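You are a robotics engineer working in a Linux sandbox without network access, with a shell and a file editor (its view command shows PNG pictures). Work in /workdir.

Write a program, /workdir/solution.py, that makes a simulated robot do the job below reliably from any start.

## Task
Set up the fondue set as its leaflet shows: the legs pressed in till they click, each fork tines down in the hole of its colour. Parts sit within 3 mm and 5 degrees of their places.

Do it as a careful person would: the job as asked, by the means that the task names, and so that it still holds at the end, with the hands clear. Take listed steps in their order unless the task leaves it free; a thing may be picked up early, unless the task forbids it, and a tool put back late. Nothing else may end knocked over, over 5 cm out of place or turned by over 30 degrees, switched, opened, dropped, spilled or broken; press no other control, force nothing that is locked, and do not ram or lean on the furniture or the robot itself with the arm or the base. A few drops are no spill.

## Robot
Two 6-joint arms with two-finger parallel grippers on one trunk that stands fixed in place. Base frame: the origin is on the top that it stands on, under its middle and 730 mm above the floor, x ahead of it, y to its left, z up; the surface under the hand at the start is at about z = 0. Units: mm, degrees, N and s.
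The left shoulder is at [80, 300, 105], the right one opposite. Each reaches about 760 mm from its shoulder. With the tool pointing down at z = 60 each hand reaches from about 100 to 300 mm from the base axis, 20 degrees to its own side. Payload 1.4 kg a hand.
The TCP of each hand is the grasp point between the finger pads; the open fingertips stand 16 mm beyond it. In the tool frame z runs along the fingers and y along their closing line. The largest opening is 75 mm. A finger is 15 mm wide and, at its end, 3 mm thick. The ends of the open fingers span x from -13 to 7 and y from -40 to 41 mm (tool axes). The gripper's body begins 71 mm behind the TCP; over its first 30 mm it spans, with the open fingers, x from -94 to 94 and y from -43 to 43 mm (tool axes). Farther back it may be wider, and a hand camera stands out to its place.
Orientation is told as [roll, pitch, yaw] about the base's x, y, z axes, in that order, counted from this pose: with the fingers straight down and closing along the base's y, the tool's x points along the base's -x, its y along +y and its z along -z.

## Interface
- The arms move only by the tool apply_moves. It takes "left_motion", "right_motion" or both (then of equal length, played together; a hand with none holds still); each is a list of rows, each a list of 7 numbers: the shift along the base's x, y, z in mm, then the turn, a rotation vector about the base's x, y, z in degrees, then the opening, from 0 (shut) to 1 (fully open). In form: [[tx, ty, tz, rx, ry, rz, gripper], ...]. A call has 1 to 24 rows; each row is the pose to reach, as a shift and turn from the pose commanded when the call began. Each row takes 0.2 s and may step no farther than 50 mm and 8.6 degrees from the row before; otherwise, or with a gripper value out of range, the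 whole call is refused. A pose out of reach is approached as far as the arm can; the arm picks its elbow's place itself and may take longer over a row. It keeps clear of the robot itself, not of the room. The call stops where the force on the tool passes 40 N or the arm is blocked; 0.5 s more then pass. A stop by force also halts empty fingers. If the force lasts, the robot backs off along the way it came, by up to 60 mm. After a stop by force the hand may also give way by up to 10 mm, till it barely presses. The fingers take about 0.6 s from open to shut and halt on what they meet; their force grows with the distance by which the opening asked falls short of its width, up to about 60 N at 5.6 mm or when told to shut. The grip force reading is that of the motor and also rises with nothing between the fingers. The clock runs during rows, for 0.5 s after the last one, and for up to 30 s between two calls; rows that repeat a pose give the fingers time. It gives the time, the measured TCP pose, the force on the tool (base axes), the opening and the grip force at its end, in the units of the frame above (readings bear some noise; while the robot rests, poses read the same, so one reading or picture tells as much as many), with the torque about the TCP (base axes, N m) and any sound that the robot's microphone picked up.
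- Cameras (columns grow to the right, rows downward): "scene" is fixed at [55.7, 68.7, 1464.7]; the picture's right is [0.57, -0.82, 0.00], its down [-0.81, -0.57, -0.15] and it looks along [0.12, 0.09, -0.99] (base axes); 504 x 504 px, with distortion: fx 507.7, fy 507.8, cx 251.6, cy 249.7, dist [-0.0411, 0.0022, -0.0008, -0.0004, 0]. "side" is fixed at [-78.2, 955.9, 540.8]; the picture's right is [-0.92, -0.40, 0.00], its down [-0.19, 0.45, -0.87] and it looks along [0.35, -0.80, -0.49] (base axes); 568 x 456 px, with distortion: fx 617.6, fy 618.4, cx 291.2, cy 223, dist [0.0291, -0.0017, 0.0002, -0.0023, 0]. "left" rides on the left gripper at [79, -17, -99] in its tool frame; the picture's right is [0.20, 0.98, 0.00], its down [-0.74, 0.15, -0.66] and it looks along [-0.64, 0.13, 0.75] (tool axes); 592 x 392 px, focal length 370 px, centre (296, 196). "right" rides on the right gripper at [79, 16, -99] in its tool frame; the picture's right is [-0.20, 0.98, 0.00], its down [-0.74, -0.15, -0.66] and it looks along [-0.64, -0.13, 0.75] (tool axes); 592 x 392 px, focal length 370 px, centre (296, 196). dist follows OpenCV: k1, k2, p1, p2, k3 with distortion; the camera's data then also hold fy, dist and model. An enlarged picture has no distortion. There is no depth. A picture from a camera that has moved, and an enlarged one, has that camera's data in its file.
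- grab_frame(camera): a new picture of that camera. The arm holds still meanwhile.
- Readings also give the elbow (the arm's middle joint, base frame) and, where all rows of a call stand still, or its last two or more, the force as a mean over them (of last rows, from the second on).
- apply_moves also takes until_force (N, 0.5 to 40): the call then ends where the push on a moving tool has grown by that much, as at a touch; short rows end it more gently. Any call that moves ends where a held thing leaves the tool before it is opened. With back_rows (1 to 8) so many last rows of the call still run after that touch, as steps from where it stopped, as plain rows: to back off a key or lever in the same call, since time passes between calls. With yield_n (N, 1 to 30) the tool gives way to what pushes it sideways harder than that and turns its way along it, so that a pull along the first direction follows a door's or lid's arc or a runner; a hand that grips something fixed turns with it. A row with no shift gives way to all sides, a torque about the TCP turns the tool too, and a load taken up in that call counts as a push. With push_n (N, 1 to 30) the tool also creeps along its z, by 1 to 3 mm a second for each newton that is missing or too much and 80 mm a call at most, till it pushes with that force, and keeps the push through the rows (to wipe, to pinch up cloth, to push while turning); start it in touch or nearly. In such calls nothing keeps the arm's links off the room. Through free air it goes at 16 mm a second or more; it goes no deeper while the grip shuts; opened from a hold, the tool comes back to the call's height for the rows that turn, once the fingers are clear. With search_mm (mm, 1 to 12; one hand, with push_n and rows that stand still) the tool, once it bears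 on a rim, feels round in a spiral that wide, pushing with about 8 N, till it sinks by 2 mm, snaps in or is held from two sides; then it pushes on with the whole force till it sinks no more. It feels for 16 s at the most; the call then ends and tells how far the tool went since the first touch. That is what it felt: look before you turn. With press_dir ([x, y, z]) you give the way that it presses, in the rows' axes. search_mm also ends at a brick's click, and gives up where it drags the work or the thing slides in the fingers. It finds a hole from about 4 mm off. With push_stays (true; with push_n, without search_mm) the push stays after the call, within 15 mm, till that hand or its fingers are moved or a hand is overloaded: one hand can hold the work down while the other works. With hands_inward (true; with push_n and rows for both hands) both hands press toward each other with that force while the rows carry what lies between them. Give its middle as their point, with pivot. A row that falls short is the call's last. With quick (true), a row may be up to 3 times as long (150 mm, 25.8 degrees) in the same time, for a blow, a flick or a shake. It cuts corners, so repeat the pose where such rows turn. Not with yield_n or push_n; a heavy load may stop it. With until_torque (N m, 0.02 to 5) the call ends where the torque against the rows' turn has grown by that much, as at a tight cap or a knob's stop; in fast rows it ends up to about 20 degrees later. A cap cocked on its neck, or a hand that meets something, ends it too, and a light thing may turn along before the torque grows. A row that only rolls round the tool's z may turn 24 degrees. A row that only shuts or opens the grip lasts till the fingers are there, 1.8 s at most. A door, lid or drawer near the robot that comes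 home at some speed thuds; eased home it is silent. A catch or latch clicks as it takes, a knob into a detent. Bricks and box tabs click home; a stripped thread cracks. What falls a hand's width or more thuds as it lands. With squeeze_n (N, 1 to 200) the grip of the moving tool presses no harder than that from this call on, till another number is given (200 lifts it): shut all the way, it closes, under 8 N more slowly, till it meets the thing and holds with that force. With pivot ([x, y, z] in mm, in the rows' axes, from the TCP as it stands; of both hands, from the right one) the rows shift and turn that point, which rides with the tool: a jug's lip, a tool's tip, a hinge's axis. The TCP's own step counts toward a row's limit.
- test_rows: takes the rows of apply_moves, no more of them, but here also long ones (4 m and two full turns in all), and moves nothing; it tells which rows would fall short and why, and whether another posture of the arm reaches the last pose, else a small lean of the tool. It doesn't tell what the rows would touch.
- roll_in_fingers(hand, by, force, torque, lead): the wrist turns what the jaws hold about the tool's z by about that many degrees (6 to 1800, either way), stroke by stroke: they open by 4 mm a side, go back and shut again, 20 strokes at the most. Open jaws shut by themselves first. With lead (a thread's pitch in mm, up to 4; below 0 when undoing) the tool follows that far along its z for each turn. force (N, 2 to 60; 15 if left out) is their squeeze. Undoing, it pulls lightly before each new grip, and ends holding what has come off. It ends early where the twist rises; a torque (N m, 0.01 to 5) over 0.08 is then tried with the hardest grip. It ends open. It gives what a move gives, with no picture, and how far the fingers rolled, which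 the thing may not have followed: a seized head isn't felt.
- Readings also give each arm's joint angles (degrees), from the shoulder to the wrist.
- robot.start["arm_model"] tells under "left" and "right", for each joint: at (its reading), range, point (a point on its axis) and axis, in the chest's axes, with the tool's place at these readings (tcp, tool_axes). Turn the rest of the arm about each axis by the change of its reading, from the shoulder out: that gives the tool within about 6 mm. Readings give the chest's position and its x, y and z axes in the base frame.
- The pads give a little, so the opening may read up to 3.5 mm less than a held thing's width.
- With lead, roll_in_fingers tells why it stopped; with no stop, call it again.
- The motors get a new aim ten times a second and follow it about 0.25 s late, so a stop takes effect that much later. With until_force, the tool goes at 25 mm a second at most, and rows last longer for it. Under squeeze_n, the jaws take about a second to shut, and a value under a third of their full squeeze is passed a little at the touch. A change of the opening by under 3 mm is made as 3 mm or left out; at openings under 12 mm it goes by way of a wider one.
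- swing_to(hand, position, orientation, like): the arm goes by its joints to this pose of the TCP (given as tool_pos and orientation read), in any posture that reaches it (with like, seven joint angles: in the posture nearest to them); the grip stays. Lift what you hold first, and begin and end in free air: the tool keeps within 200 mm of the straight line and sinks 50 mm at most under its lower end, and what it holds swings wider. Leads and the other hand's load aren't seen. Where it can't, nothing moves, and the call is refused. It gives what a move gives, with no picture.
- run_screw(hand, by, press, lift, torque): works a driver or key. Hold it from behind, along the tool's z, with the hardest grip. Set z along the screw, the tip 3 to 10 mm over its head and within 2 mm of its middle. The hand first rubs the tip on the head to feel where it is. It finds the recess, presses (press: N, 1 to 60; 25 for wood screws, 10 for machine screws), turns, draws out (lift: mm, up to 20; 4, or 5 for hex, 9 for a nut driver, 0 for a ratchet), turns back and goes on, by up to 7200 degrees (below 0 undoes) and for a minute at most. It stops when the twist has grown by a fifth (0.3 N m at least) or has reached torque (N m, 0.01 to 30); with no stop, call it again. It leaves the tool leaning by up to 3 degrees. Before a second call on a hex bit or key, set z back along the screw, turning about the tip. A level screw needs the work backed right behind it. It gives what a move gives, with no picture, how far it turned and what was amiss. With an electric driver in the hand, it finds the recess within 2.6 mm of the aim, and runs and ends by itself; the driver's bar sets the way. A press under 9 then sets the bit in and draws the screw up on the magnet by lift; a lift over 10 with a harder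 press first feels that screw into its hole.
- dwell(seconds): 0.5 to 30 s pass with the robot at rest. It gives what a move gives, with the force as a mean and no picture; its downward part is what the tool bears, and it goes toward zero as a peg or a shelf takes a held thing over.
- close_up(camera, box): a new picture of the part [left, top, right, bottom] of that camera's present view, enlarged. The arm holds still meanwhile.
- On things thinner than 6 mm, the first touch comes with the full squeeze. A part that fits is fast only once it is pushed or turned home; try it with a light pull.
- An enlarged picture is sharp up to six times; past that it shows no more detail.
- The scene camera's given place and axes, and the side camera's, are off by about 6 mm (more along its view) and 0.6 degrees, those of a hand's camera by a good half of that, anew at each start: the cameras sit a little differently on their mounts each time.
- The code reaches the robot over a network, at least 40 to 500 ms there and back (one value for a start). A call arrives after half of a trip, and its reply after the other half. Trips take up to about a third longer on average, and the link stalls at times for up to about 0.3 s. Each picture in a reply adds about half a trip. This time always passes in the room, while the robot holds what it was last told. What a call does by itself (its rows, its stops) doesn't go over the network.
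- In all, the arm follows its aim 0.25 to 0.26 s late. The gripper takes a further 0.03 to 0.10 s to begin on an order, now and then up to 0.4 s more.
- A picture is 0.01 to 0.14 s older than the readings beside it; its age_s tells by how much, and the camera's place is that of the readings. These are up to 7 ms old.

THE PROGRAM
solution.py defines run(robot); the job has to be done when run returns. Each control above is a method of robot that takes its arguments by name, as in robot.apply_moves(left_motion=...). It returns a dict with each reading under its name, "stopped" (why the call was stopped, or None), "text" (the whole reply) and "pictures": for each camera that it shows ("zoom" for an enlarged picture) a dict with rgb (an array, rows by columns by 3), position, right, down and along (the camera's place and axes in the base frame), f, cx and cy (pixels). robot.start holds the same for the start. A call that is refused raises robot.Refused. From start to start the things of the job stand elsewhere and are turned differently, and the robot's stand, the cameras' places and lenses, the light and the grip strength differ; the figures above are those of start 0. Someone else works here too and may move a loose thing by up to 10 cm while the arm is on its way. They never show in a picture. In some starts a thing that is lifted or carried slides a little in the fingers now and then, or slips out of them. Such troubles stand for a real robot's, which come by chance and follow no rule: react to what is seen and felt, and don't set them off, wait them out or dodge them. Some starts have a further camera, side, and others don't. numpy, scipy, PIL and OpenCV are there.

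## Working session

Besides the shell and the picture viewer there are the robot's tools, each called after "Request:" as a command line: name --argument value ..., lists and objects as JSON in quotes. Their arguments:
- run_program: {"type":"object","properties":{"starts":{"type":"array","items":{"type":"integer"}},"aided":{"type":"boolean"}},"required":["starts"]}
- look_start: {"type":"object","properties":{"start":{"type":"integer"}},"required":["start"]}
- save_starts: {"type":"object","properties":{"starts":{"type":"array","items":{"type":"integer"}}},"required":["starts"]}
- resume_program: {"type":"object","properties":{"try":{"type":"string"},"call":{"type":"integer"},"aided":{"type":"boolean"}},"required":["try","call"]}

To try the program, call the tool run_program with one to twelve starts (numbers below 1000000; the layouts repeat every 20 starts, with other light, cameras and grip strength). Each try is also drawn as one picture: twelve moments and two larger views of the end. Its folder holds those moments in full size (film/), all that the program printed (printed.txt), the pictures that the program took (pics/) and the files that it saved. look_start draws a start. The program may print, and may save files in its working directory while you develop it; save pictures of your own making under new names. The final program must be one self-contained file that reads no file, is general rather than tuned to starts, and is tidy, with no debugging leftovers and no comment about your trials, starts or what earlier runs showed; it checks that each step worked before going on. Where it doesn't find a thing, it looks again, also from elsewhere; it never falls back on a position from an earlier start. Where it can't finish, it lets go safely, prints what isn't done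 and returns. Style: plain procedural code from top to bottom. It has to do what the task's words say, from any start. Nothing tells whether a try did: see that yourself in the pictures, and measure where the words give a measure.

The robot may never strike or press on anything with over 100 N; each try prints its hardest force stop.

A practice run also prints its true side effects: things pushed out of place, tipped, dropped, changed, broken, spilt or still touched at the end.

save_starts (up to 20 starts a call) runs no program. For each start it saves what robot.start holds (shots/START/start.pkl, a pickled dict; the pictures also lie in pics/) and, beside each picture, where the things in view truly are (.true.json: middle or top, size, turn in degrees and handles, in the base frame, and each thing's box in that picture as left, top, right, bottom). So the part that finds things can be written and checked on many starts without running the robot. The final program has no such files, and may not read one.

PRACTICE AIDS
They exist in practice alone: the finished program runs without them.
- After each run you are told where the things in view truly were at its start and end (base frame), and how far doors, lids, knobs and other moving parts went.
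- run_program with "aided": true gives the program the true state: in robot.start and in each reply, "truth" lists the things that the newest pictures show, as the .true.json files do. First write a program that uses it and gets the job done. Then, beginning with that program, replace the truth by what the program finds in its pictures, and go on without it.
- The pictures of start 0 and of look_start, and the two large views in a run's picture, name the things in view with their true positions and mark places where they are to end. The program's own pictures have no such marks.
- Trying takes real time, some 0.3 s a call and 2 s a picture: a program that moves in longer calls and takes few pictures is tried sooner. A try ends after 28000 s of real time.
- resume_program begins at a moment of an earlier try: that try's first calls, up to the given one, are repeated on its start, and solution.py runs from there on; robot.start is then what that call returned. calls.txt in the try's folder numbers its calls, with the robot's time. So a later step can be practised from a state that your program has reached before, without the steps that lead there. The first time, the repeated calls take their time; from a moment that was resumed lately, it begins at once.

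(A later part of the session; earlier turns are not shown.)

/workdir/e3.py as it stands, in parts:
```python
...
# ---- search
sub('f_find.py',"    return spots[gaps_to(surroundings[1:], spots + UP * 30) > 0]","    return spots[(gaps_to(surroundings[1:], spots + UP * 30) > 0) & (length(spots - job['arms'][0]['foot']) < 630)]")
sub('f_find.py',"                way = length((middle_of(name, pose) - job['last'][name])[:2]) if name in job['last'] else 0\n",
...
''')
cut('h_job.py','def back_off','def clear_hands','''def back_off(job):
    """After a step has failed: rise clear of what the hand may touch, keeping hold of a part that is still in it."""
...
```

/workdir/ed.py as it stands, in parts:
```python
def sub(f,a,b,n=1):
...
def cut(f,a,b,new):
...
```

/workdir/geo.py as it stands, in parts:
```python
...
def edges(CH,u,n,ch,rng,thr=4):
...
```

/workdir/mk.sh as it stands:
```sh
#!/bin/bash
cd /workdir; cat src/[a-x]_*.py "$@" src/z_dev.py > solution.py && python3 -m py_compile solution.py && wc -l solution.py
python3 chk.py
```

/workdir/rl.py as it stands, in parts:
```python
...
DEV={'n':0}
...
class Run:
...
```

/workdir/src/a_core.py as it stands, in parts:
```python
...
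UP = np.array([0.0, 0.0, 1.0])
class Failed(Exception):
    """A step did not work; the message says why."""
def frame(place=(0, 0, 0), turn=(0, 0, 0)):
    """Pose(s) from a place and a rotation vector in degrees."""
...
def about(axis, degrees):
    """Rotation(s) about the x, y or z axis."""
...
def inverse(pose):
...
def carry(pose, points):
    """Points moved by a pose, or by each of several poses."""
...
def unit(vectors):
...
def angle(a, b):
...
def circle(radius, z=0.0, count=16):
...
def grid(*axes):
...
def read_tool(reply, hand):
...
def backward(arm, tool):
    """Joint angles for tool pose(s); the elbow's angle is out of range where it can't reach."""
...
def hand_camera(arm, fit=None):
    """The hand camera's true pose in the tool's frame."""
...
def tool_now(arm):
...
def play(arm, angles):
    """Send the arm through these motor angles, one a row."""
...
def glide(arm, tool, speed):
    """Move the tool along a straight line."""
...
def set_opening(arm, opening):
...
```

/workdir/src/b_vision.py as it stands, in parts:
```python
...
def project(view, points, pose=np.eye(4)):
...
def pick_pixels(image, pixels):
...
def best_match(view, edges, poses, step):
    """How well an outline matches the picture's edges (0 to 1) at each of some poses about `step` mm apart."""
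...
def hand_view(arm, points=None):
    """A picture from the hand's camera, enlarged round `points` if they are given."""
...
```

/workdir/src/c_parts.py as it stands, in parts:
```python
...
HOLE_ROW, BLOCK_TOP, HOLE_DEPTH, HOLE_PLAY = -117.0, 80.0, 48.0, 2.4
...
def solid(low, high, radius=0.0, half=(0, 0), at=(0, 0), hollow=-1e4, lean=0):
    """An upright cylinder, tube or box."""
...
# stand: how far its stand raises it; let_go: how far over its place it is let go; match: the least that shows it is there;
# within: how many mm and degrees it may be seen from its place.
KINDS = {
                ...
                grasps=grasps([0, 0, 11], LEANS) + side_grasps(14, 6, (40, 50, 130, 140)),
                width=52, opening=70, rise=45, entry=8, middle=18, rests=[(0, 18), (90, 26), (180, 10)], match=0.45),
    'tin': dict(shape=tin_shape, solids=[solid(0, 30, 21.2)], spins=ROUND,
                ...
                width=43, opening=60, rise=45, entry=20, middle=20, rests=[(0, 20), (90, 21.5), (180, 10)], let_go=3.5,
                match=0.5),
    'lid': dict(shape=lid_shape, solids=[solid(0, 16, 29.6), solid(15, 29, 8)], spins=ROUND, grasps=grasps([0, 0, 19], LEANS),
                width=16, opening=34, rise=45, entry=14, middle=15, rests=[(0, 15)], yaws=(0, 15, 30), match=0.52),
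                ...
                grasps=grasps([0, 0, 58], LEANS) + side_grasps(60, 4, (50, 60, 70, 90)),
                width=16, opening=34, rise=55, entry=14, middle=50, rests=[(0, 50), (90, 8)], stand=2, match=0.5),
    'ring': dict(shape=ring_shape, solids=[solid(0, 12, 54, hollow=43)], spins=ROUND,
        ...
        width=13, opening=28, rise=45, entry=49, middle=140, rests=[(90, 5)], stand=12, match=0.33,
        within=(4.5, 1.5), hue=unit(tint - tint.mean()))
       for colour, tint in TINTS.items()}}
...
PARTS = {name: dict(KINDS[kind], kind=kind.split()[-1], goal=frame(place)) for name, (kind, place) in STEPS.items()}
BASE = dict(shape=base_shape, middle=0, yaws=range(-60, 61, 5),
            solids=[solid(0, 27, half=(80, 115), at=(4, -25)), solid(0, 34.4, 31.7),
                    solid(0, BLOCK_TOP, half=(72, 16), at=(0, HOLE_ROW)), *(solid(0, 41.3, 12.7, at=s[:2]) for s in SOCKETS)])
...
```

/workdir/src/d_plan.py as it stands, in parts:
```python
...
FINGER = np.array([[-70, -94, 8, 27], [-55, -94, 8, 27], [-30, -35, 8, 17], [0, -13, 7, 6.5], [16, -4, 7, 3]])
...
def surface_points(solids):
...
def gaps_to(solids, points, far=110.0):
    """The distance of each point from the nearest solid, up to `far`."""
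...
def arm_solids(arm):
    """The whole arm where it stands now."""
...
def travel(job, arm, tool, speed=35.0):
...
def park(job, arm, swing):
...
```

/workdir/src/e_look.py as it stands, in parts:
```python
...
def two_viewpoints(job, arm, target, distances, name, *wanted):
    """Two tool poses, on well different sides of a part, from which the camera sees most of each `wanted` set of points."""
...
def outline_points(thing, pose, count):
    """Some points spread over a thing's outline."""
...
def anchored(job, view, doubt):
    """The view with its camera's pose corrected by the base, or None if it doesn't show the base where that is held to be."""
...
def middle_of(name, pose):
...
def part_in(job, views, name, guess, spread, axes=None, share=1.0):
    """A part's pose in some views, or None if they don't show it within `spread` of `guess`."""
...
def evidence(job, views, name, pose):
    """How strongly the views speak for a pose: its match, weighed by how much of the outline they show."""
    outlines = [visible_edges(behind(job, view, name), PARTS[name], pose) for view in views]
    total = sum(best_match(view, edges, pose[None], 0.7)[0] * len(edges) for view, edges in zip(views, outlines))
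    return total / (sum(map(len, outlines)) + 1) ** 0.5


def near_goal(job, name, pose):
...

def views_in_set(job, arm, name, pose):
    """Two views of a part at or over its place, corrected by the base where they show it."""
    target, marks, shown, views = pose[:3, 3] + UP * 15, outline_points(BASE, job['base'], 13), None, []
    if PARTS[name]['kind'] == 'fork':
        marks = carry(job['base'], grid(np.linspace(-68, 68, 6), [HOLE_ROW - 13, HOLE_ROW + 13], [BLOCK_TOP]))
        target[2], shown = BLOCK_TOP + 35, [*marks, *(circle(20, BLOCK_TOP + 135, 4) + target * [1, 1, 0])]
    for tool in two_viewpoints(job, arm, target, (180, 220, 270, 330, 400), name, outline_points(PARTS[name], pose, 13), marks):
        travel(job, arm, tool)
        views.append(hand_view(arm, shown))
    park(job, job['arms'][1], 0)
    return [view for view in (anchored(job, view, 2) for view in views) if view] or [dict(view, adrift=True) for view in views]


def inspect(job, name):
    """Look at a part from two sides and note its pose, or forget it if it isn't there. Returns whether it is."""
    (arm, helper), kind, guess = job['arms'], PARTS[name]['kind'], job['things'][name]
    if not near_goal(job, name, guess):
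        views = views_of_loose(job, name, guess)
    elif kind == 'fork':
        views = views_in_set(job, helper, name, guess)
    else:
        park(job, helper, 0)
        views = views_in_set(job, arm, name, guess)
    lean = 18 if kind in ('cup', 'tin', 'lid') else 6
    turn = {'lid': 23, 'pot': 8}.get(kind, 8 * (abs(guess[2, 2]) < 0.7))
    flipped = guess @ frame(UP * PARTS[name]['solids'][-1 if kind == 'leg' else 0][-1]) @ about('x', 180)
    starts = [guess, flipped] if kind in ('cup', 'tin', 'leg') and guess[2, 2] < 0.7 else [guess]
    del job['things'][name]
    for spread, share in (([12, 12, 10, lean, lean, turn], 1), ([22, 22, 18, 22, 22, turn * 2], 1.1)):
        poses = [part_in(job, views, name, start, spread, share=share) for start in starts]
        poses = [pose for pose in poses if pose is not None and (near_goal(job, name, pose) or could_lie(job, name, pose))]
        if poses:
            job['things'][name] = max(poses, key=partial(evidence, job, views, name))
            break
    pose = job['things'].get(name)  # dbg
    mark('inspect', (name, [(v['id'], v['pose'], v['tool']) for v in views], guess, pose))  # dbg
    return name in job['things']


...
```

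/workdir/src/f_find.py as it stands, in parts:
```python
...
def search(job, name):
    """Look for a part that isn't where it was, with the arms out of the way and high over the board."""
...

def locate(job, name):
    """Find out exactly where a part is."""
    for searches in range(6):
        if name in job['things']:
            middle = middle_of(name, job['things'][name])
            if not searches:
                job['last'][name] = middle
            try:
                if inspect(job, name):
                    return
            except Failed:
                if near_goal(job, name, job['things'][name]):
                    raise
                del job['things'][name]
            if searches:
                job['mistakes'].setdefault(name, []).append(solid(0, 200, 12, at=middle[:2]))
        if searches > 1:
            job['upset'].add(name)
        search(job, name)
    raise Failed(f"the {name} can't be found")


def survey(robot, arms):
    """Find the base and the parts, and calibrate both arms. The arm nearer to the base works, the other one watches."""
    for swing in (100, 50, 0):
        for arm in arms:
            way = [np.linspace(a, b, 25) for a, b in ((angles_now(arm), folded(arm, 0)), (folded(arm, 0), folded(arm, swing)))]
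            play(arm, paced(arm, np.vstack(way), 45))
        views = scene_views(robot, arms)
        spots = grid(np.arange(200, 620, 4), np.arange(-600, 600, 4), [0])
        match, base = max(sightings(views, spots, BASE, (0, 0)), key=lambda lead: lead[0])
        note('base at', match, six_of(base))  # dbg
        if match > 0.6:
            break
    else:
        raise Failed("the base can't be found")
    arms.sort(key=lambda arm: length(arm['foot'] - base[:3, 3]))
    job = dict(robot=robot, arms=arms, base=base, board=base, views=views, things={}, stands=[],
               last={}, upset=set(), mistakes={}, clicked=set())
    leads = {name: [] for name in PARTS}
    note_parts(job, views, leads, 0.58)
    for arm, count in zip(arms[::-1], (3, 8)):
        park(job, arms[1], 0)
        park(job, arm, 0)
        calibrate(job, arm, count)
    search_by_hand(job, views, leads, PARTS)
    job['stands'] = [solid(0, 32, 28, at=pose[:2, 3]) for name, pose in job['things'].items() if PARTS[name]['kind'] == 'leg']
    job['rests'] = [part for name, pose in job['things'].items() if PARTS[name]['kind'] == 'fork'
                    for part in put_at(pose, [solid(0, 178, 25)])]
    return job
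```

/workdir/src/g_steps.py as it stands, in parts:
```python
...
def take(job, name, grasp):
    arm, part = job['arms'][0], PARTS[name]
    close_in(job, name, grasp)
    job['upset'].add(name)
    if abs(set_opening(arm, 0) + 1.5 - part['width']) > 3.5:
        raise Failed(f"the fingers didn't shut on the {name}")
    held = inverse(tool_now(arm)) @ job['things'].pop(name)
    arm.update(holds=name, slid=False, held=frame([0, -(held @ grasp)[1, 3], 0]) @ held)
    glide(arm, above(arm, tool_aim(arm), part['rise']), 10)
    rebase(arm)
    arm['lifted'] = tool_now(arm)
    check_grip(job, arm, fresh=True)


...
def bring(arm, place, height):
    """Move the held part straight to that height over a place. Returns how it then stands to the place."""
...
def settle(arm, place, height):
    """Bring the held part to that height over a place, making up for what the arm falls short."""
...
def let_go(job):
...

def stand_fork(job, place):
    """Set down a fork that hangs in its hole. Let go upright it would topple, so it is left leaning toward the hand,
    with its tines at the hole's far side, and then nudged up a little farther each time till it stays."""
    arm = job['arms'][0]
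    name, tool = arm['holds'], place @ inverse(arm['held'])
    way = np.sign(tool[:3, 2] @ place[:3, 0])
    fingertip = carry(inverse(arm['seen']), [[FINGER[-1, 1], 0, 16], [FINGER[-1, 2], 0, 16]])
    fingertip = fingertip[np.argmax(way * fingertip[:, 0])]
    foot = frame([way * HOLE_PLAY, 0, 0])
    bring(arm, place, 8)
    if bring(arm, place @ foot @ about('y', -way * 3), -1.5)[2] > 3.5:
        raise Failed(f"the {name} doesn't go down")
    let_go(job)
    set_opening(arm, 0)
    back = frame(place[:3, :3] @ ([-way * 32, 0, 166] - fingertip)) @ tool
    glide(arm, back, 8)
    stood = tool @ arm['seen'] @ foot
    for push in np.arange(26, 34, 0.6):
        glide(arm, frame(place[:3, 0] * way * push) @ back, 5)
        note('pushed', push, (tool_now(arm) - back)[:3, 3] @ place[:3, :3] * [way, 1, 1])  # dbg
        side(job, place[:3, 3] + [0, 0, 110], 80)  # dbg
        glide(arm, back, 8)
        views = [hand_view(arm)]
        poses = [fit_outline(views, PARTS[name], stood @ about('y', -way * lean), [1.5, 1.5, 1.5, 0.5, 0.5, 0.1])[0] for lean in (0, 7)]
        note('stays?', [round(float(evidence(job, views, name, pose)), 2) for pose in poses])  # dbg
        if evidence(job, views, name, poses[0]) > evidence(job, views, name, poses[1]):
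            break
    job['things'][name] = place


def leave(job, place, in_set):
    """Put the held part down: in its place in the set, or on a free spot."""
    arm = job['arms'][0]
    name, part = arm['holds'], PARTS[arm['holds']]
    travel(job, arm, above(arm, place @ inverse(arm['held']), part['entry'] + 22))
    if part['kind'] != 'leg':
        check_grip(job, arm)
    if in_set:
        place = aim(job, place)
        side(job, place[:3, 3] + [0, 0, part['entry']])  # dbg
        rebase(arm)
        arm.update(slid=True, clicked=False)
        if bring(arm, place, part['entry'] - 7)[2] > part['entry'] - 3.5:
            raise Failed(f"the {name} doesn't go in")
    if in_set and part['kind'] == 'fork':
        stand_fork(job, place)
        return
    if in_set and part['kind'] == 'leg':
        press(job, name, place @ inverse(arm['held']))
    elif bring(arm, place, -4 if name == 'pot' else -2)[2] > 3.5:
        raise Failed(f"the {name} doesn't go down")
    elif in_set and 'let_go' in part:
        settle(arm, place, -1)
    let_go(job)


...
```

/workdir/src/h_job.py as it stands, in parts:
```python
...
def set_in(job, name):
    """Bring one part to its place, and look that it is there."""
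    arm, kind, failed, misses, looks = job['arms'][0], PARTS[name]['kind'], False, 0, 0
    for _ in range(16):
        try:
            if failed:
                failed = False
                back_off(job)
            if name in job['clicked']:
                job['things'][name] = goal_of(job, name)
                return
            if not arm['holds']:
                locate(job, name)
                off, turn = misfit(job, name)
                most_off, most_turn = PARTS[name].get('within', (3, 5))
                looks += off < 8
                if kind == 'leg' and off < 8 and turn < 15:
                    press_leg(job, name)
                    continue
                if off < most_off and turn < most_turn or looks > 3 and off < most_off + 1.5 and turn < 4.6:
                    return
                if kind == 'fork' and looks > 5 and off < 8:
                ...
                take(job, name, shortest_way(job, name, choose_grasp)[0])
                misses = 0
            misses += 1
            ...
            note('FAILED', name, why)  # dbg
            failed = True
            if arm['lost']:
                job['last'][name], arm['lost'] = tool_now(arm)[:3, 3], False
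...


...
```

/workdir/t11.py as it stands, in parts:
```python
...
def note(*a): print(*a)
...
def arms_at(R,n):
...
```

View /workdir/v/a.png

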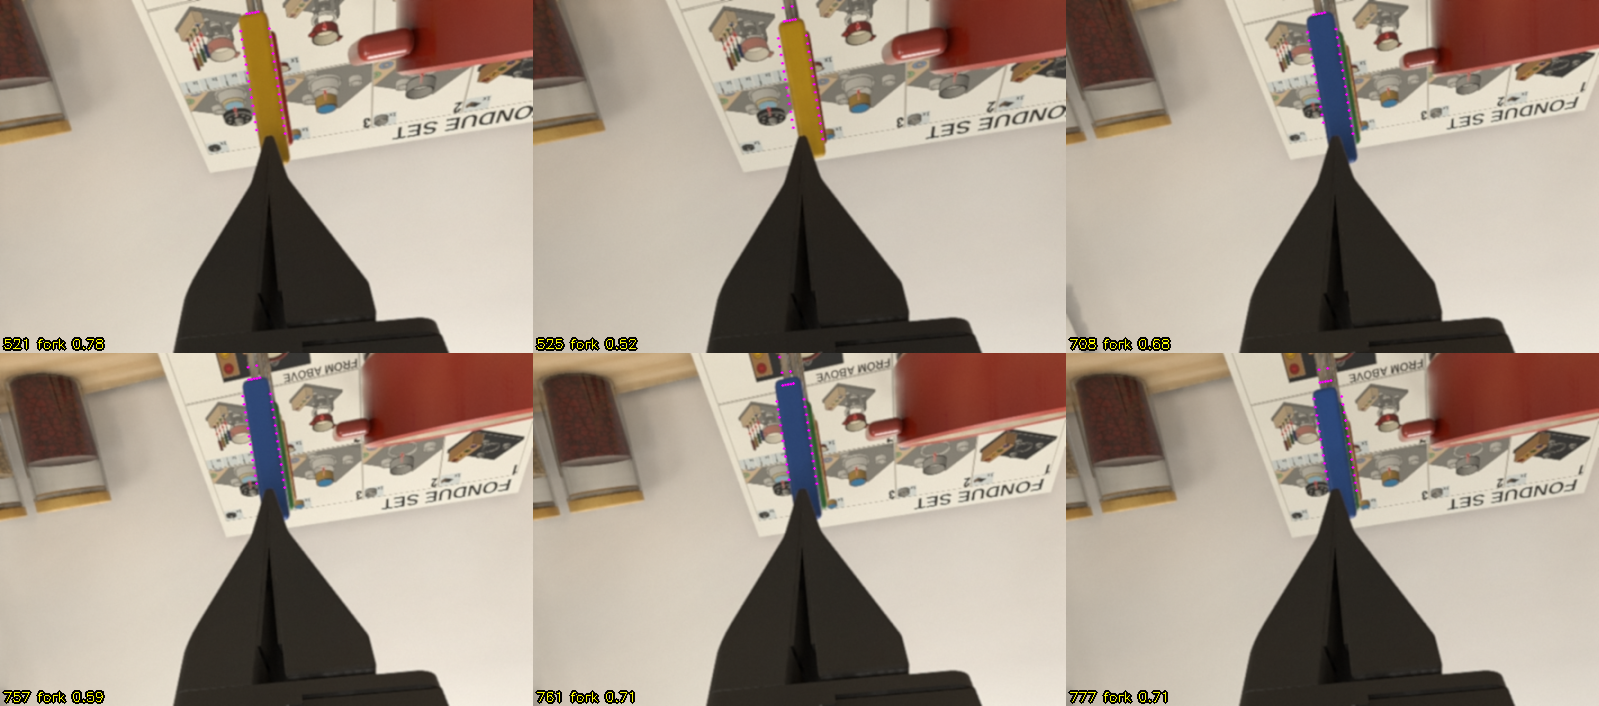

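```bash
cd /workdir && cat t12.py | head -40; grep -l "meet the other" runs/01[5-7]*/notes.txt; grep -h "out of reach" runs/01[5-7]*/notes.txt | sed 's/.*right hand/right hand/; s/.*left hand/left hand/' | cut -c1-200 | sort | uniq -c
```

```text
from t11 import *
R=Run('14_20');ims=[]
for g,p,in ((114,[220,155,30]),):
    f,arms=arms_at(R,g);views=scene_views(f,arms)
    v=min(views,key=lambda v:length(v['target']-p));u=project(v,[p])[0].astype(int)
    ims.append(cv2.resize(np.uint8(v['rgb'][max(u[1]-100,0):u[1]+100,max(u[0]-100,0):u[0]+100,::-1]),(500,500)))
R=Run('14_45');f,arms=arms_at(R,251);views=scene_views(f,arms);p=[27,619,8]
v=min(views,key=lambda v:length(v['target']-p));u=project(v,[p])[0];im=np.uint8(v['rgb'][:,:,::-1]).copy();im[v['clear']==0,2]=150;dots(im,u,r=3);ims.append(im[:500,:500])
mont(ims,'v/a.png',2,1,False)
runs/016_start0/notes.txt
runs/016_start21/notes.txt
runs/016_start44/notes.txt
runs/016_start51/notes.txt
runs/017_start42/notes.txt
      1 [157] FAILED leg 1 a pose is out of reach
      1 [161] FAILED leg 1 a pose is out of reach
      1 [165] FAILED leg 1 a pose is out of reach
      1 [170] FAILED leg 1 a pose is out of reach
      1 [174] FAILED leg 1 a pose is out of reach
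      1 [179] FAILED leg 1 a pose is out of reach
      1 [183] FAILED leg 1 a pose is out of reach
      1 [188] FAILED leg 1 a pose is out of reach
      1 [192] FAILED leg 1 a pose is out of reach
      1 [197] FAILED leg 1 a pose is out of reach
      1 [201] FAILED leg 1 a pose is out of reach
      1 [206] FAILED leg 1 a pose is out of reach
      1 [210] FAILED leg 1 a pose is out of reach
      1 [215] FAILED leg 1 a pose is out of reach
      1 [221] FAILED ring a pose is out of reach
      1 [226] FAILED ring a pose is out of reach
      1 [231] FAILED ring a pose is out of reach
      1 [236] FAILED ring a pose is out of reach
      1 [241] FAILED ring a pose is out of reach
      1 [246] FAILED ring a pose is out of reach
      1 [251] FAILED ring a pose is out of reach
      1 [256] FAILED ring a pose is out of reach
      1 [261] FAILED ring a pose is out of reach
      1 [266] FAILED ring a pose is out of reach
      1 [267] FAILED ring a pose is out of reach
      1 [271] FAILED ring a pose is out of reach
      1 [272] FAILED ring a pose is out of reach
      1 [276] FAILED ring a pose is out of reach
      1 [277] FAILED ring a pose is out of reach
      1 [281] FAILED ring a pose is out of reach
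      1 [282] FAILED ring a pose is out of reach
      1 [286] FAILED ring a pose is out of reach
      1 [287] FAILED ring a pose is out of reach
      1 [292] FAILED ring a pose is out of reach
      1 [297] FAILED ring a pose is out of reach
      1 [302] FAILED ring a pose is out of reach
      1 [307] FAILED ring a pose is out of reach
      1 [312] FAILED ring a pose is out of reach
      1 [317] FAILED ring a pose is out of reach
      1 [322] FAILED ring a pose is out of reach
      1 [327] FAILED ring a pose is out of reach
      1 [332] FAILED ring a pose is out of reach
      1 left hand out of reach, approached as far as the arm can: row 1 (row 1: the arm would meet the other arm; short by 4.0 mm and 0.0 degrees)
      1 left hand out of reach, approached as far as the arm can: row 14 (row 14: the arm would meet the other arm; short by 9.0 mm and 3.0 degrees)
      3 right hand out of reach, approached as far as the arm can: row 1 (row 1: the arm can't take that pose from this posture; short by 0.0 mm and 4.0 degrees)
      2 right hand out of reach, approached as far as the arm can: row 1 (row 1: the arm would meet the other arm; short by 3.0 mm and 0.0 degrees)
      4 right hand out of reach, approached as far as the arm can: row 1 (row 1: the arm would meet the other arm; short by 4.0 mm and 0.0 degrees)
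      1 right hand out of reach, approached as far as the arm can: row 1 (row 1: the arm would meet the other arm; short by 5.0 mm and 0.0 degrees)
      1 right hand out of reach, approached as far as the arm can: row 11 (row 11: the arm would meet the other arm; short by 9.0 mm and 6.0 degrees)
      1 right hand out of reach, approached as far as the arm can: row 19 (row 19: the arm would meet the other arm; short by 7.0 mm and 8.0 degrees)
      1 right hand out of reach, approached as far as the arm can: row 3 (row 3: the arm would meet the other arm; short by 5.0 mm and 0.0 degrees)
      1 right hand out of reach, approached as far as the arm can: row 4 (row 4: the arm would meet the other arm; short by 9.0 mm and 0.0 degrees)
      1 right hand out of reach, approached as far as the arm can: row 5 (row 5: joint 6 at its end (1 is at the shoulder); short by 8.0 mm and 0.0 degrees)
      1 right hand out of reach, approached as far as the arm can: row 6 (row 6: the arm would meet the other arm; short by 15.0 mm and 6.0 degrees)
```

```bash
cd /workdir && cat > t14.py <<'EOF'
from t11 import *
import re
for a in ('17_42','16_0','16_21','16_44','16_51'):
    R=Run(a);seen=set()
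    for n in [int(m) for m in re.findall(r'\[(\d+)\] play[^\n]*meet the other',open(R.d+'/notes.txt').read())][:1]:
        f,arms=arms_at(R,n+1);r=R.log[n][1];mv=list(r['kw'])[0].split('_')[0]
        print(a,n,mv,'joints',r['left_joint angles'],r['right_joint angles'],r['left_tool_pos'],r['right_tool_pos'],r['left_elbow'],r['right_elbow'])
        S=[arm_solids(x) for x in arms];names=['upper','fore','wrist','motor','body','fingers','cam']
        D=np.array([[gaps_to([s1],surface_points([s0]),300.).min() for s1 in S[1]] for s0 in S[0]])
        i=np.argsort(D.ravel())[:4];print('  ',[(names[k//7],names[k%7],round(float(D.ravel()[k]))) for k in i])
EOF
python3 t14.py; python3 show.py 17_42 2 1 640-647
```

```text
17_42 645 right joints [62.2, -35.5, 0.0, 127.6, 41.0, 142.2, 44.3] [67.1, 5.0, 0.0, 60.9, 79.2, 91.2, 12.8] [270.5, 141.5, 211.3] [188.3, 19.6, 301.4] [-1.8, 418.1, 320.1] [76.9, -260.1, 368.0]
   [('motor', 'fingers', 34), ('wrist', 'fingers', 40), ('wrist', 'body', 43), ('motor', 'body', 48)]
16_0 597 right joints [51.1, -7.5, 0.0, 56.0, 76.1, 134.7, 26.6] [55.6, 31.9, 0.0, 46.9, 73.6, 89.9, 24.5] [313.9, 149.6, 424.7] [306.7, 93.6, 203.7] [50.9, 311.1, 367.0] [150.1, -168.0, 328.9]
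   [('body', 'wrist', 35), ('body', 'motor', 43), ('fingers', 'wrist', 46), ('body', 'fore', 47)]
16_21 330 left joints [37.4, 26.6, 0.0, 33.8, 86.7, 67.5, -49.4] [33.2, 18.4, 0.0, 67.2, 74.6, 86.7, -13.9] [380.5, 14.1, 296.5] [381.9, -90.4, 193.2] [170.0, 216.0, 340.9] [145.9, -243.0, 356.2]
   [('fingers', 'body', 26), ('fingers', 'motor', 36), ('body', 'wrist', 45), ('body', 'motor', 47)]
16_44 781 right joints [37.2, -40.0, 0.0, 140.4, 19.6, 124.9, 14.0] [59.5, 9.6, 0.0, 78.6, 44.3, 81.2, 12.0] [325.9, 206.8, 176.5] [260.1, 107.4, 241.6] [-59.1, 390.1, 306.8] [92.0, -245.0, 365.0]
   [('motor', 'fingers', 1), ('wrist', 'body', 24), ('motor', 'body', 29), ('cam', 'fingers', 30)]
16_51 251 right joints [24.2, 28.2, 0.0, 47.9, 77.0, 51.2, -112.4] [35.9, 20.9, 0.0, 67.5, 71.4, 96.1, -0.9] [474.3, 34.3, 257.9] [393.7, -81.0, 178.7] [192.0, 240.9, 338.0] [151.9, -232.9, 351.9]
   [('body', 'wrist', 35), ('body', 'motor', 37), ('fingers', 'body', 39), ('fingers', 'motor', 49)]
[640, 642, 644]
```

```bash
cd /workdir && cat > t15.py <<'EOF'
from t11 import *
R=Run('17_21');f,arms=arms_at(R,331);arm=arms[1];print(arm['limits'].T)
for n in (324,326,328,329,330):
    r=R.log[n][1];print(n,r['right_joint angles'],backward(arm,read_tool(r,'right')))
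r=R.log[330][1];print(r['kw']);print(r['text'][-600:])
EOF
python3 t15.py
```

```text
[[-148.    -88.     19.77  -88.      2.   -118.  ]
 [ 173.    118.    175.     88.    178.    118.  ]]
324 [-68.1, -35.5, 0.0, 145.8, 53.3, 59.9, 110.5] [-68.06 -35.5  145.82  53.21  59.86 110.58]
326 [-67.4, -34.3, 0.0, 152.7, 44.2, 59.9, 110.5] [-67.21 -34.26 152.69  44.18  59.99 110.61]
328 [-67.6, -30.9, 0.0, 158.5, 35.0, 59.1, 110.3] [-67.63 -30.82 158.49  34.92  59.09 110.3 ]
329 [-67.4, -30.8, 0.0, 158.4, 35.1, 59.0, 110.3] [-67.36 -30.82 158.49  35.04  59.07 110.38]
330 [-67.1, -33.8, 0.0, 153.6, 43.0, 59.7, 110.5] [-67.15 -33.86 153.68  43.    59.72 110.57]
{'right_motion': [[-0.0029715912836536518, 0.023365883406370358, 3.752640250320397, 0.00017689577168540519, -0.00011660674521038301, 6.866411809793446e-05, 0.0], [-0.009055059444420976, 0.07041808895036183, 11.258155731188936, 0.0005307566587309278, -0.00034983317312020266, 0.00020600786925453117, 0.0], [-0.015280872566961534, 0.11779166779211891, 18.76391552563888, 0.0008847056250123051, -0.0005830739400114656, 0.0003433706001531886, 0.0], [-0.021602699054540153, 0.1653769251030326, 26.269845145288173, 0.0012387379320445697, -0.000816325895668269, 0.00048075046345201353, 0.0], [-0.02798209087865189, 0.2130828691238662, 33.77587971643379, 0.00159284939549518, -0.0010495862578317069, 0.0006181458276008945, 0.0], [-0.03438775238043945, 0.260835464523268, 41.28196327747038, 0.00194703633840281, -0.0012828525807909487, 0.0007555552584811188, 0.0], [-0.03759240512198403, 0.28471026878639805, 45.035008094883366, 0.0021241570920031267, -0.001399487297186117, 0.0008242648500694261, 0.0]]}
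_tool_pos: [243.1, -427.1, 71.0]
right_orientation: [7.4, 33.7, -170.8]
right_contact_force: [-5.0, -3.1, -1.4]
right_moment: [-0.48, -0.04, 0.76]
right_width: 12.1
right_grasp_force: 55.6
right_joint angles: [-67.1, -33.8, 0.0, 153.6, 43.0, 59.7, 110.5]
right_elbow: [11.1, -183.1, 324.0]
right hand out of reach, approached as far as the arm can: row 5 (row 5: joint 6 at its end (1 is at the shoulder); short by 8.0 mm and 0.0 degrees)
right joints allow a turn about the tool's z of: [0.0, -260.0]
chest position: [-0.1, 0.0, 105.0]
chest axes: [[1.0, 0.0, 0.0], [0.0, 1.0, 0.0], [0.0, 0.0, 1.0]]
```

```bash
cd /workdir && cat > t15.py <<'EOF'
from t11 import *
import re
R=Run('17_21');print(R.log[0][1]['arm_model']['right']['range'],R.log[0][1]['arm_model']['left']['range'])
for a in ('17_21','17_51','17_5'):
  R=Run(a);P=[]
  for n,(k,r) in enumerate(R.log):
    for h in ('left','right'):
        m=re.search(h+r" joints allow a turn about the tool's z of: \[(.*), (.*)\]",r.get('text',''))
        if m: P.append((r[h+'_joint angles'][-1],float(m[1]),float(m[2]),h,n))
  for h in ('left','right'):
    Q=sorted(set(p[:3] for p in P if p[3]==h));print(a,h,Q[:3],Q[len(Q)//2],Q[-6:])
EOF
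python3 t15.py
```

```text
[[-148.0, 173.0], [-88.0, 118.0], [0.0, 0.0], [2.0, 175.0], [-88.0, 88.0], [2.0, 178.0], [-118.0, 118.0]] [[-148.0, 173.0], [-88.0, 118.0], [0.0, 0.0], [2.0, 175.0], [-88.0, 88.0], [2.0, 178.0], [-118.0, 118.0]]
17_21 left [(-106.4, 10.0, -70.0), (-103.6, 10.0, -70.0), (-43.9, 70.0, -170.0)] (39.6, 160.0, -80.0) [(108.9, 70.0, 0.0), (109.4, 40.0, 0.0), (109.5, 50.0, 0.0), (109.6, 30.0, 0.0), (110.9, 230.0, 0.0), (111.0, 230.0, 0.0)]
17_21 right [(-111.7, 50.0, 0.0), (-108.1, 240.0, 0.0), (-105.8, 240.0, -10.0)] (3.9, 110.0, -120.0) [(112.0, 0.0, -250.0), (112.1, 0.0, -250.0), (112.1, 0.0, -240.0), (112.3, 0.0, -250.0), (112.3, 0.0, -240.0), (112.5, 0.0, -240.0)]
17_51 left [(-103.1, 10.0, -220.0), (-97.3, 20.0, -30.0), (-82.0, 30.0, -210.0)] (54.1, 180.0, -60.0) [(109.7, 60.0, 0.0), (109.7, 70.0, 0.0), (110.0, 30.0, 0.0), (110.2, 40.0, 0.0), (111.4, 230.0, 0.0), (111.6, 230.0, 0.0)]
17_51 right [(-103.5, 230.0, -10.0), (-101.3, 230.0, -10.0), (-68.4, 40.0, -40.0)] (6.1, 110.0, -120.0) [(112.7, 0.0, -250.0), (113.0, 0.0, -250.0), (113.1, 0.0, -250.0), (113.7, 0.0, -250.0), (113.8, 0.0, -250.0), (114.1, 0.0, -250.0)]
17_5 left [(-112.3, 0.0, -240.0), (-112.1, 0.0, -240.0), (-112.0, 0.0, -240.0)] (12.9, 130.0, -100.0) [(106.6, 240.0, -10.0), (106.7, 240.0, -10.0), (108.1, 240.0, 0.0), (109.9, 230.0, 0.0), (112.2, 240.0, 0.0), (113.2, 40.0, 0.0)]
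17_5 right [(-111.0, 0.0, 0.0), (-109.2, 230.0, 0.0), (-105.9, 230.0, -10.0)] (0.0, 130.0, -130.0) [(94.7, 20.0, -220.0), (97.0, 20.0, -60.0), (108.9, 0.0, -230.0), (111.2, 0.0, -20.0), (111.8, 0.0, -230.0), (112.3, 0.0, -230.0)]
```

```bash
cd /workdir && cp -r src src_bak4 && cat ed.py && cat > e4.py <<'EOF'
from ed import *
# flipped forks
sub('c_parts',"# within: how many mm and degrees it may be seen from its place.","# within: how many mm and degrees it may be seen from its place; flip: where its foot is if a lying one is mistaken end for end.")
sub('c_parts',"rests=[(0, 18), (90, 26), (180, 10)], match=0.45)","rests=[(0, 18), (90, 26), (180, 10)], match=0.45,\n                flip=28)")
sub('c_parts',"                match=0.5),\n    'lid'","                match=0.5, flip=30),\n    'lid'")
sub('c_parts',"stand=2, match=0.5)","stand=2, match=0.5, flip=94)")
sub('c_parts',"within=(4.5, 1.5), hue","within=(4.5, 2.2), flip=290, hue")
cut('e_look',"    flipped = guess @","    del job['things'][name]","""    starts = [guess]
    if 'flip' in PARTS[name] and guess[2, 2] < 0.7:
        starts.append(guess @ frame(UP * PARTS[name]['flip']) @ about('x', 180))
""")
sub('e_look',"""    total = sum(best_match(view, edges, pose[None], 0.7)[0] * len(edges) for view, edges in zip(views, outlines))
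    return total / (sum(map(len, outlines)) + 1) ** 0.5""","""    counts = [int(pick_pixels(view['clear'], project(view, edges[:, :3], pose)).sum()) for view, edges in zip(views, outlines)]
    matches = [best_match(view, edges, pose[None], 0.7)[0] for view, edges in zip(views, outlines)]
    note('evidence', name, np.array(matches), counts)  # dbg
    return np.dot(matches, counts) / (sum(counts) + 1) ** 0.5""")
cut('e_look',"def views_in_set(","def inspect(",'''def set_viewpoints(job, arm, name, pose):
    """Two tool poses that show a part at or over its place together with the base, and the points to enlarge."""
    target, marks, shown = pose[:3, 3] + UP * 15, outline_points(BASE, job['base'], 13), None
    if PARTS[name]['kind'] == 'fork':
        marks = carry(job['base'], grid(np.linspace(-68, 68, 6), [HOLE_ROW - 13, HOLE_ROW + 13], [BLOCK_TOP]))
        target[2], shown = BLOCK_TOP + 35, [*marks, *(circle(20, BLOCK_TOP + 135, 4) + target * [1, 1, 0])]
    return two_viewpoints(job, arm, target, (180, 220, 270, 330, 400), name, outline_points(PARTS[name], pose, 13), marks), shown


def views_in_set(job, arm, name, pose):
    """Two views of a part at or over its place, corrected by the base where they show it."""
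    (tools, shown), views = set_viewpoints(job, arm, name, pose), []
    for tool in tools:
        travel(job, arm, tool)
        views.append(hand_view(arm, shown))
    park(job, job['arms'][1], 0)
    return [view for view in (anchored(job, view, 2) for view in views) if view] or [dict(view, adrift=True) for view in views]


''')
cut('g_steps',"def stand_fork(","def leave(",'''def stand_fork(job, place):
    """Set down a fork that hangs in its hole. Let go upright it would topple, so it is left leaning toward the hand,
    with its tines at the hole's far side, and then nudged up a little farther each time till it is seen to stay."""
    arm, helper = job['arms']
    name, tool = arm['holds'], place @ inverse(arm['held'])
    way = np.sign(tool[:3, 2] @ place[:3, 0])
    fingertip = carry(inverse(arm['seen']), [[FINGER[-1, 1], 0, 16], [FINGER[-1, 2], 0, 16]])
    fingertip = fingertip[np.argmax(way * fingertip[:, 0])]
    leaning = place @ frame([way * HOLE_PLAY, 0, 0], [0, -way * 3, 0])
    bring(arm, place, 12)
    settle(arm, leaning, 6)
    if bring(arm, leaning, -1.5)[2] > 3.5:
        raise Failed(f"the {name} doesn't go down")
    let_go(job)
    set_opening(arm, 0)
    back = frame(place[:3, :3] @ ([-way * 32, 0, 166] - fingertip)) @ tool
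    glide(arm, back, 8)
    tools, shown = set_viewpoints(job, helper, name, leaning)
    sights = unit((tools @ hand_camera(helper) - place)[:, :3, 3])
    travel(job, helper, tools[np.abs(sights @ place[:3, 0]).argmin()])
    for push in np.arange(25.4, 35, 0.6):
        glide(arm, frame(place[:3, 0] * way * push) @ back, 5)
        note('pushed', push, (tool_now(arm) - back)[:3, 3] @ place[:3, :3] * [way, 1, 1])  # dbg
        glide(arm, back, 8)
        view = hand_view(helper, shown)
        pose = part_in(job, [anchored(job, view, 2) or view], name, leaning, [3, 2, 3, 1.5, 6, 3], leaning)
        note('stays?', pose is not None and 90 - angle(pose[:3, 2], way * place[:3, 0]), sights @ place[:3, 0])  # dbg
        if pose is None or angle(pose[:3, 2], way * place[:3, 0]) < 93.5:
            break
    job['things'][name] = place


''')
sub('g_steps',"    arm.update(holds=name, slid=False, held=frame([0, -(held @ grasp)[1, 3], 0]) @ held)","    held = frame([0, -(held @ grasp)[1, 3], 0]) @ held\n    arm.update(holds=name, slid=False, held=held, seen=held)")
sub('g_steps',"> part['entry'] - 3.5:","> part['entry'] - 4.3:")
EOF
python3 e4.py && ./mk.sh
```

```text
def sub(f,a,b,n=1):
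    s=open('src/'+f).read(); assert s.count(a)>=1,(f,a); open('src/'+f,'w').write(s.replace(a,b) if n==0 else s.replace(a,b,n))
def cut(f,a,b,new):
    s=open('src/'+f).read(); i=s.index(a); j=s.index(b,i) if b else len(s); open('src/'+f,'w').write(s[:i]+new+s[j:])Traceback (most recent call last):
  File "/workdir/e4.py", line 3, in <module>
    sub('c_parts',"# within: how many mm and degrees it may be seen from its place.","# within: how many mm and degrees it may be seen from its place; flip: where its foot is if a lying one is mistaken end for end.")
    ~~~^^^^^^^^^^^^^^^^^^^^^^^^^^^^^^^^^^^^^^^^^^^^^^^^^^^^^^^^^^^^^^^^^^^^^^^^^^^^^^^^^^^^^^^^^^^^^^^^^^^^^^^^^^^^^^^^^^^^^^^^^^^^^^^^^^^^^^^^^^^^^^^^^^^^^^^^^^^^^^^^^^^^^^^^^^^^^^^^^^^^^^^^^^^^^^^^^^^^^^^^^^^^^^^^^
  File "/workdir/ed.py", line 2, in sub
    s=open('src/'+f).read(); assert s.count(a)>=1,(f,a); open('src/'+f,'w').write(s.replace(a,b) if n==0 else s.replace(a,b,n))
      ~~~~^^^^^^^^^^
FileNotFoundError: [Errno 2] No such file or directory: 'src/c_parts'
```

```bash
cd /workdir && sed -i "s/'c_parts'/'c_parts.py'/; s/'e_look'/'e_look.py'/; s/'g_steps'/'g_steps.py'/" e4.py && cat >> e4.py <<'EOF'
cut('f_find.py',"def locate(","def survey(",'''def dismiss(job, name, pose):
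    """Note that what was taken for a part is something else."""
    job['things'].pop(name, None)
    job['mistakes'].setdefault(name, []).append(solid(0, 200, 12, at=middle_of(name, pose)[:2]))


def locate(job, name):
    """Find out exactly where a part is. Returns whether it was found."""
    for searches in range(10):
        if searches == 5:
            job['mistakes'].pop(name, None)
        if searches > 2:
            job['upset'].add(name)
        if searches:
            search(job, name)
        if name not in job['things']:
            continue
        guess = job['things'][name]
        try:
            if inspect(job, name):
                return True
        except Failed:
            if near_goal(job, name, guess):
                raise
            del job['things'][name]
        if searches:
            dismiss(job, name, guess)
        else:
            job['last'][name] = middle_of(name, guess)
    return False


''')
sub('h_job.py',"""    arm, kind, failed, misses, looks = job['arms'][0], PARTS[name]['kind'], False, 0, 0
""","""    arm, kind, failed, troubles, misses, looks = job['arms'][0], PARTS[name]['kind'], False, [], 0, 0
""")
sub('h_job.py',"""                locate(job, name)
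""","""                if not locate(job, name):
                    break
""")
sub('h_job.py',"""            failed = True
            if arm['lost']:""","""            failed, troubles = True, [*troubles, str(why)]
            if troubles[-3:] == [str(why)] * 3 and name in job['things'] and not near_goal(job, name, job['things'][name]):
                dismiss(job, name, job['things'][name])
                troubles = []
            if arm['lost']:""")
EOF
python3 e4.py && ./mk.sh && grep -n "last'\]" src/*.py
```

```text
1628 solution.py
unused: []
src/f_find.py:68:                likely = [solid(0, 99, at=job['last'][name][:2])] if name in job['last'] else put_at(job['board'], SURROUNDINGS[:1])
src/f_find.py:91:    for name in set(names) & set(job['last']):
src/f_find.py:92:        unseen = unseen / 5 + (0.25 + hidden.mean(0)) * np.exp(-(length(spots - job['last'][name]) / 130) ** 2)
src/f_find.py:144:            job['last'][name] = middle_of(name, guess)
src/h_job.py:69:                job['last'][name], arm['lost'] = tool_now(arm)[:3, 3], False
```

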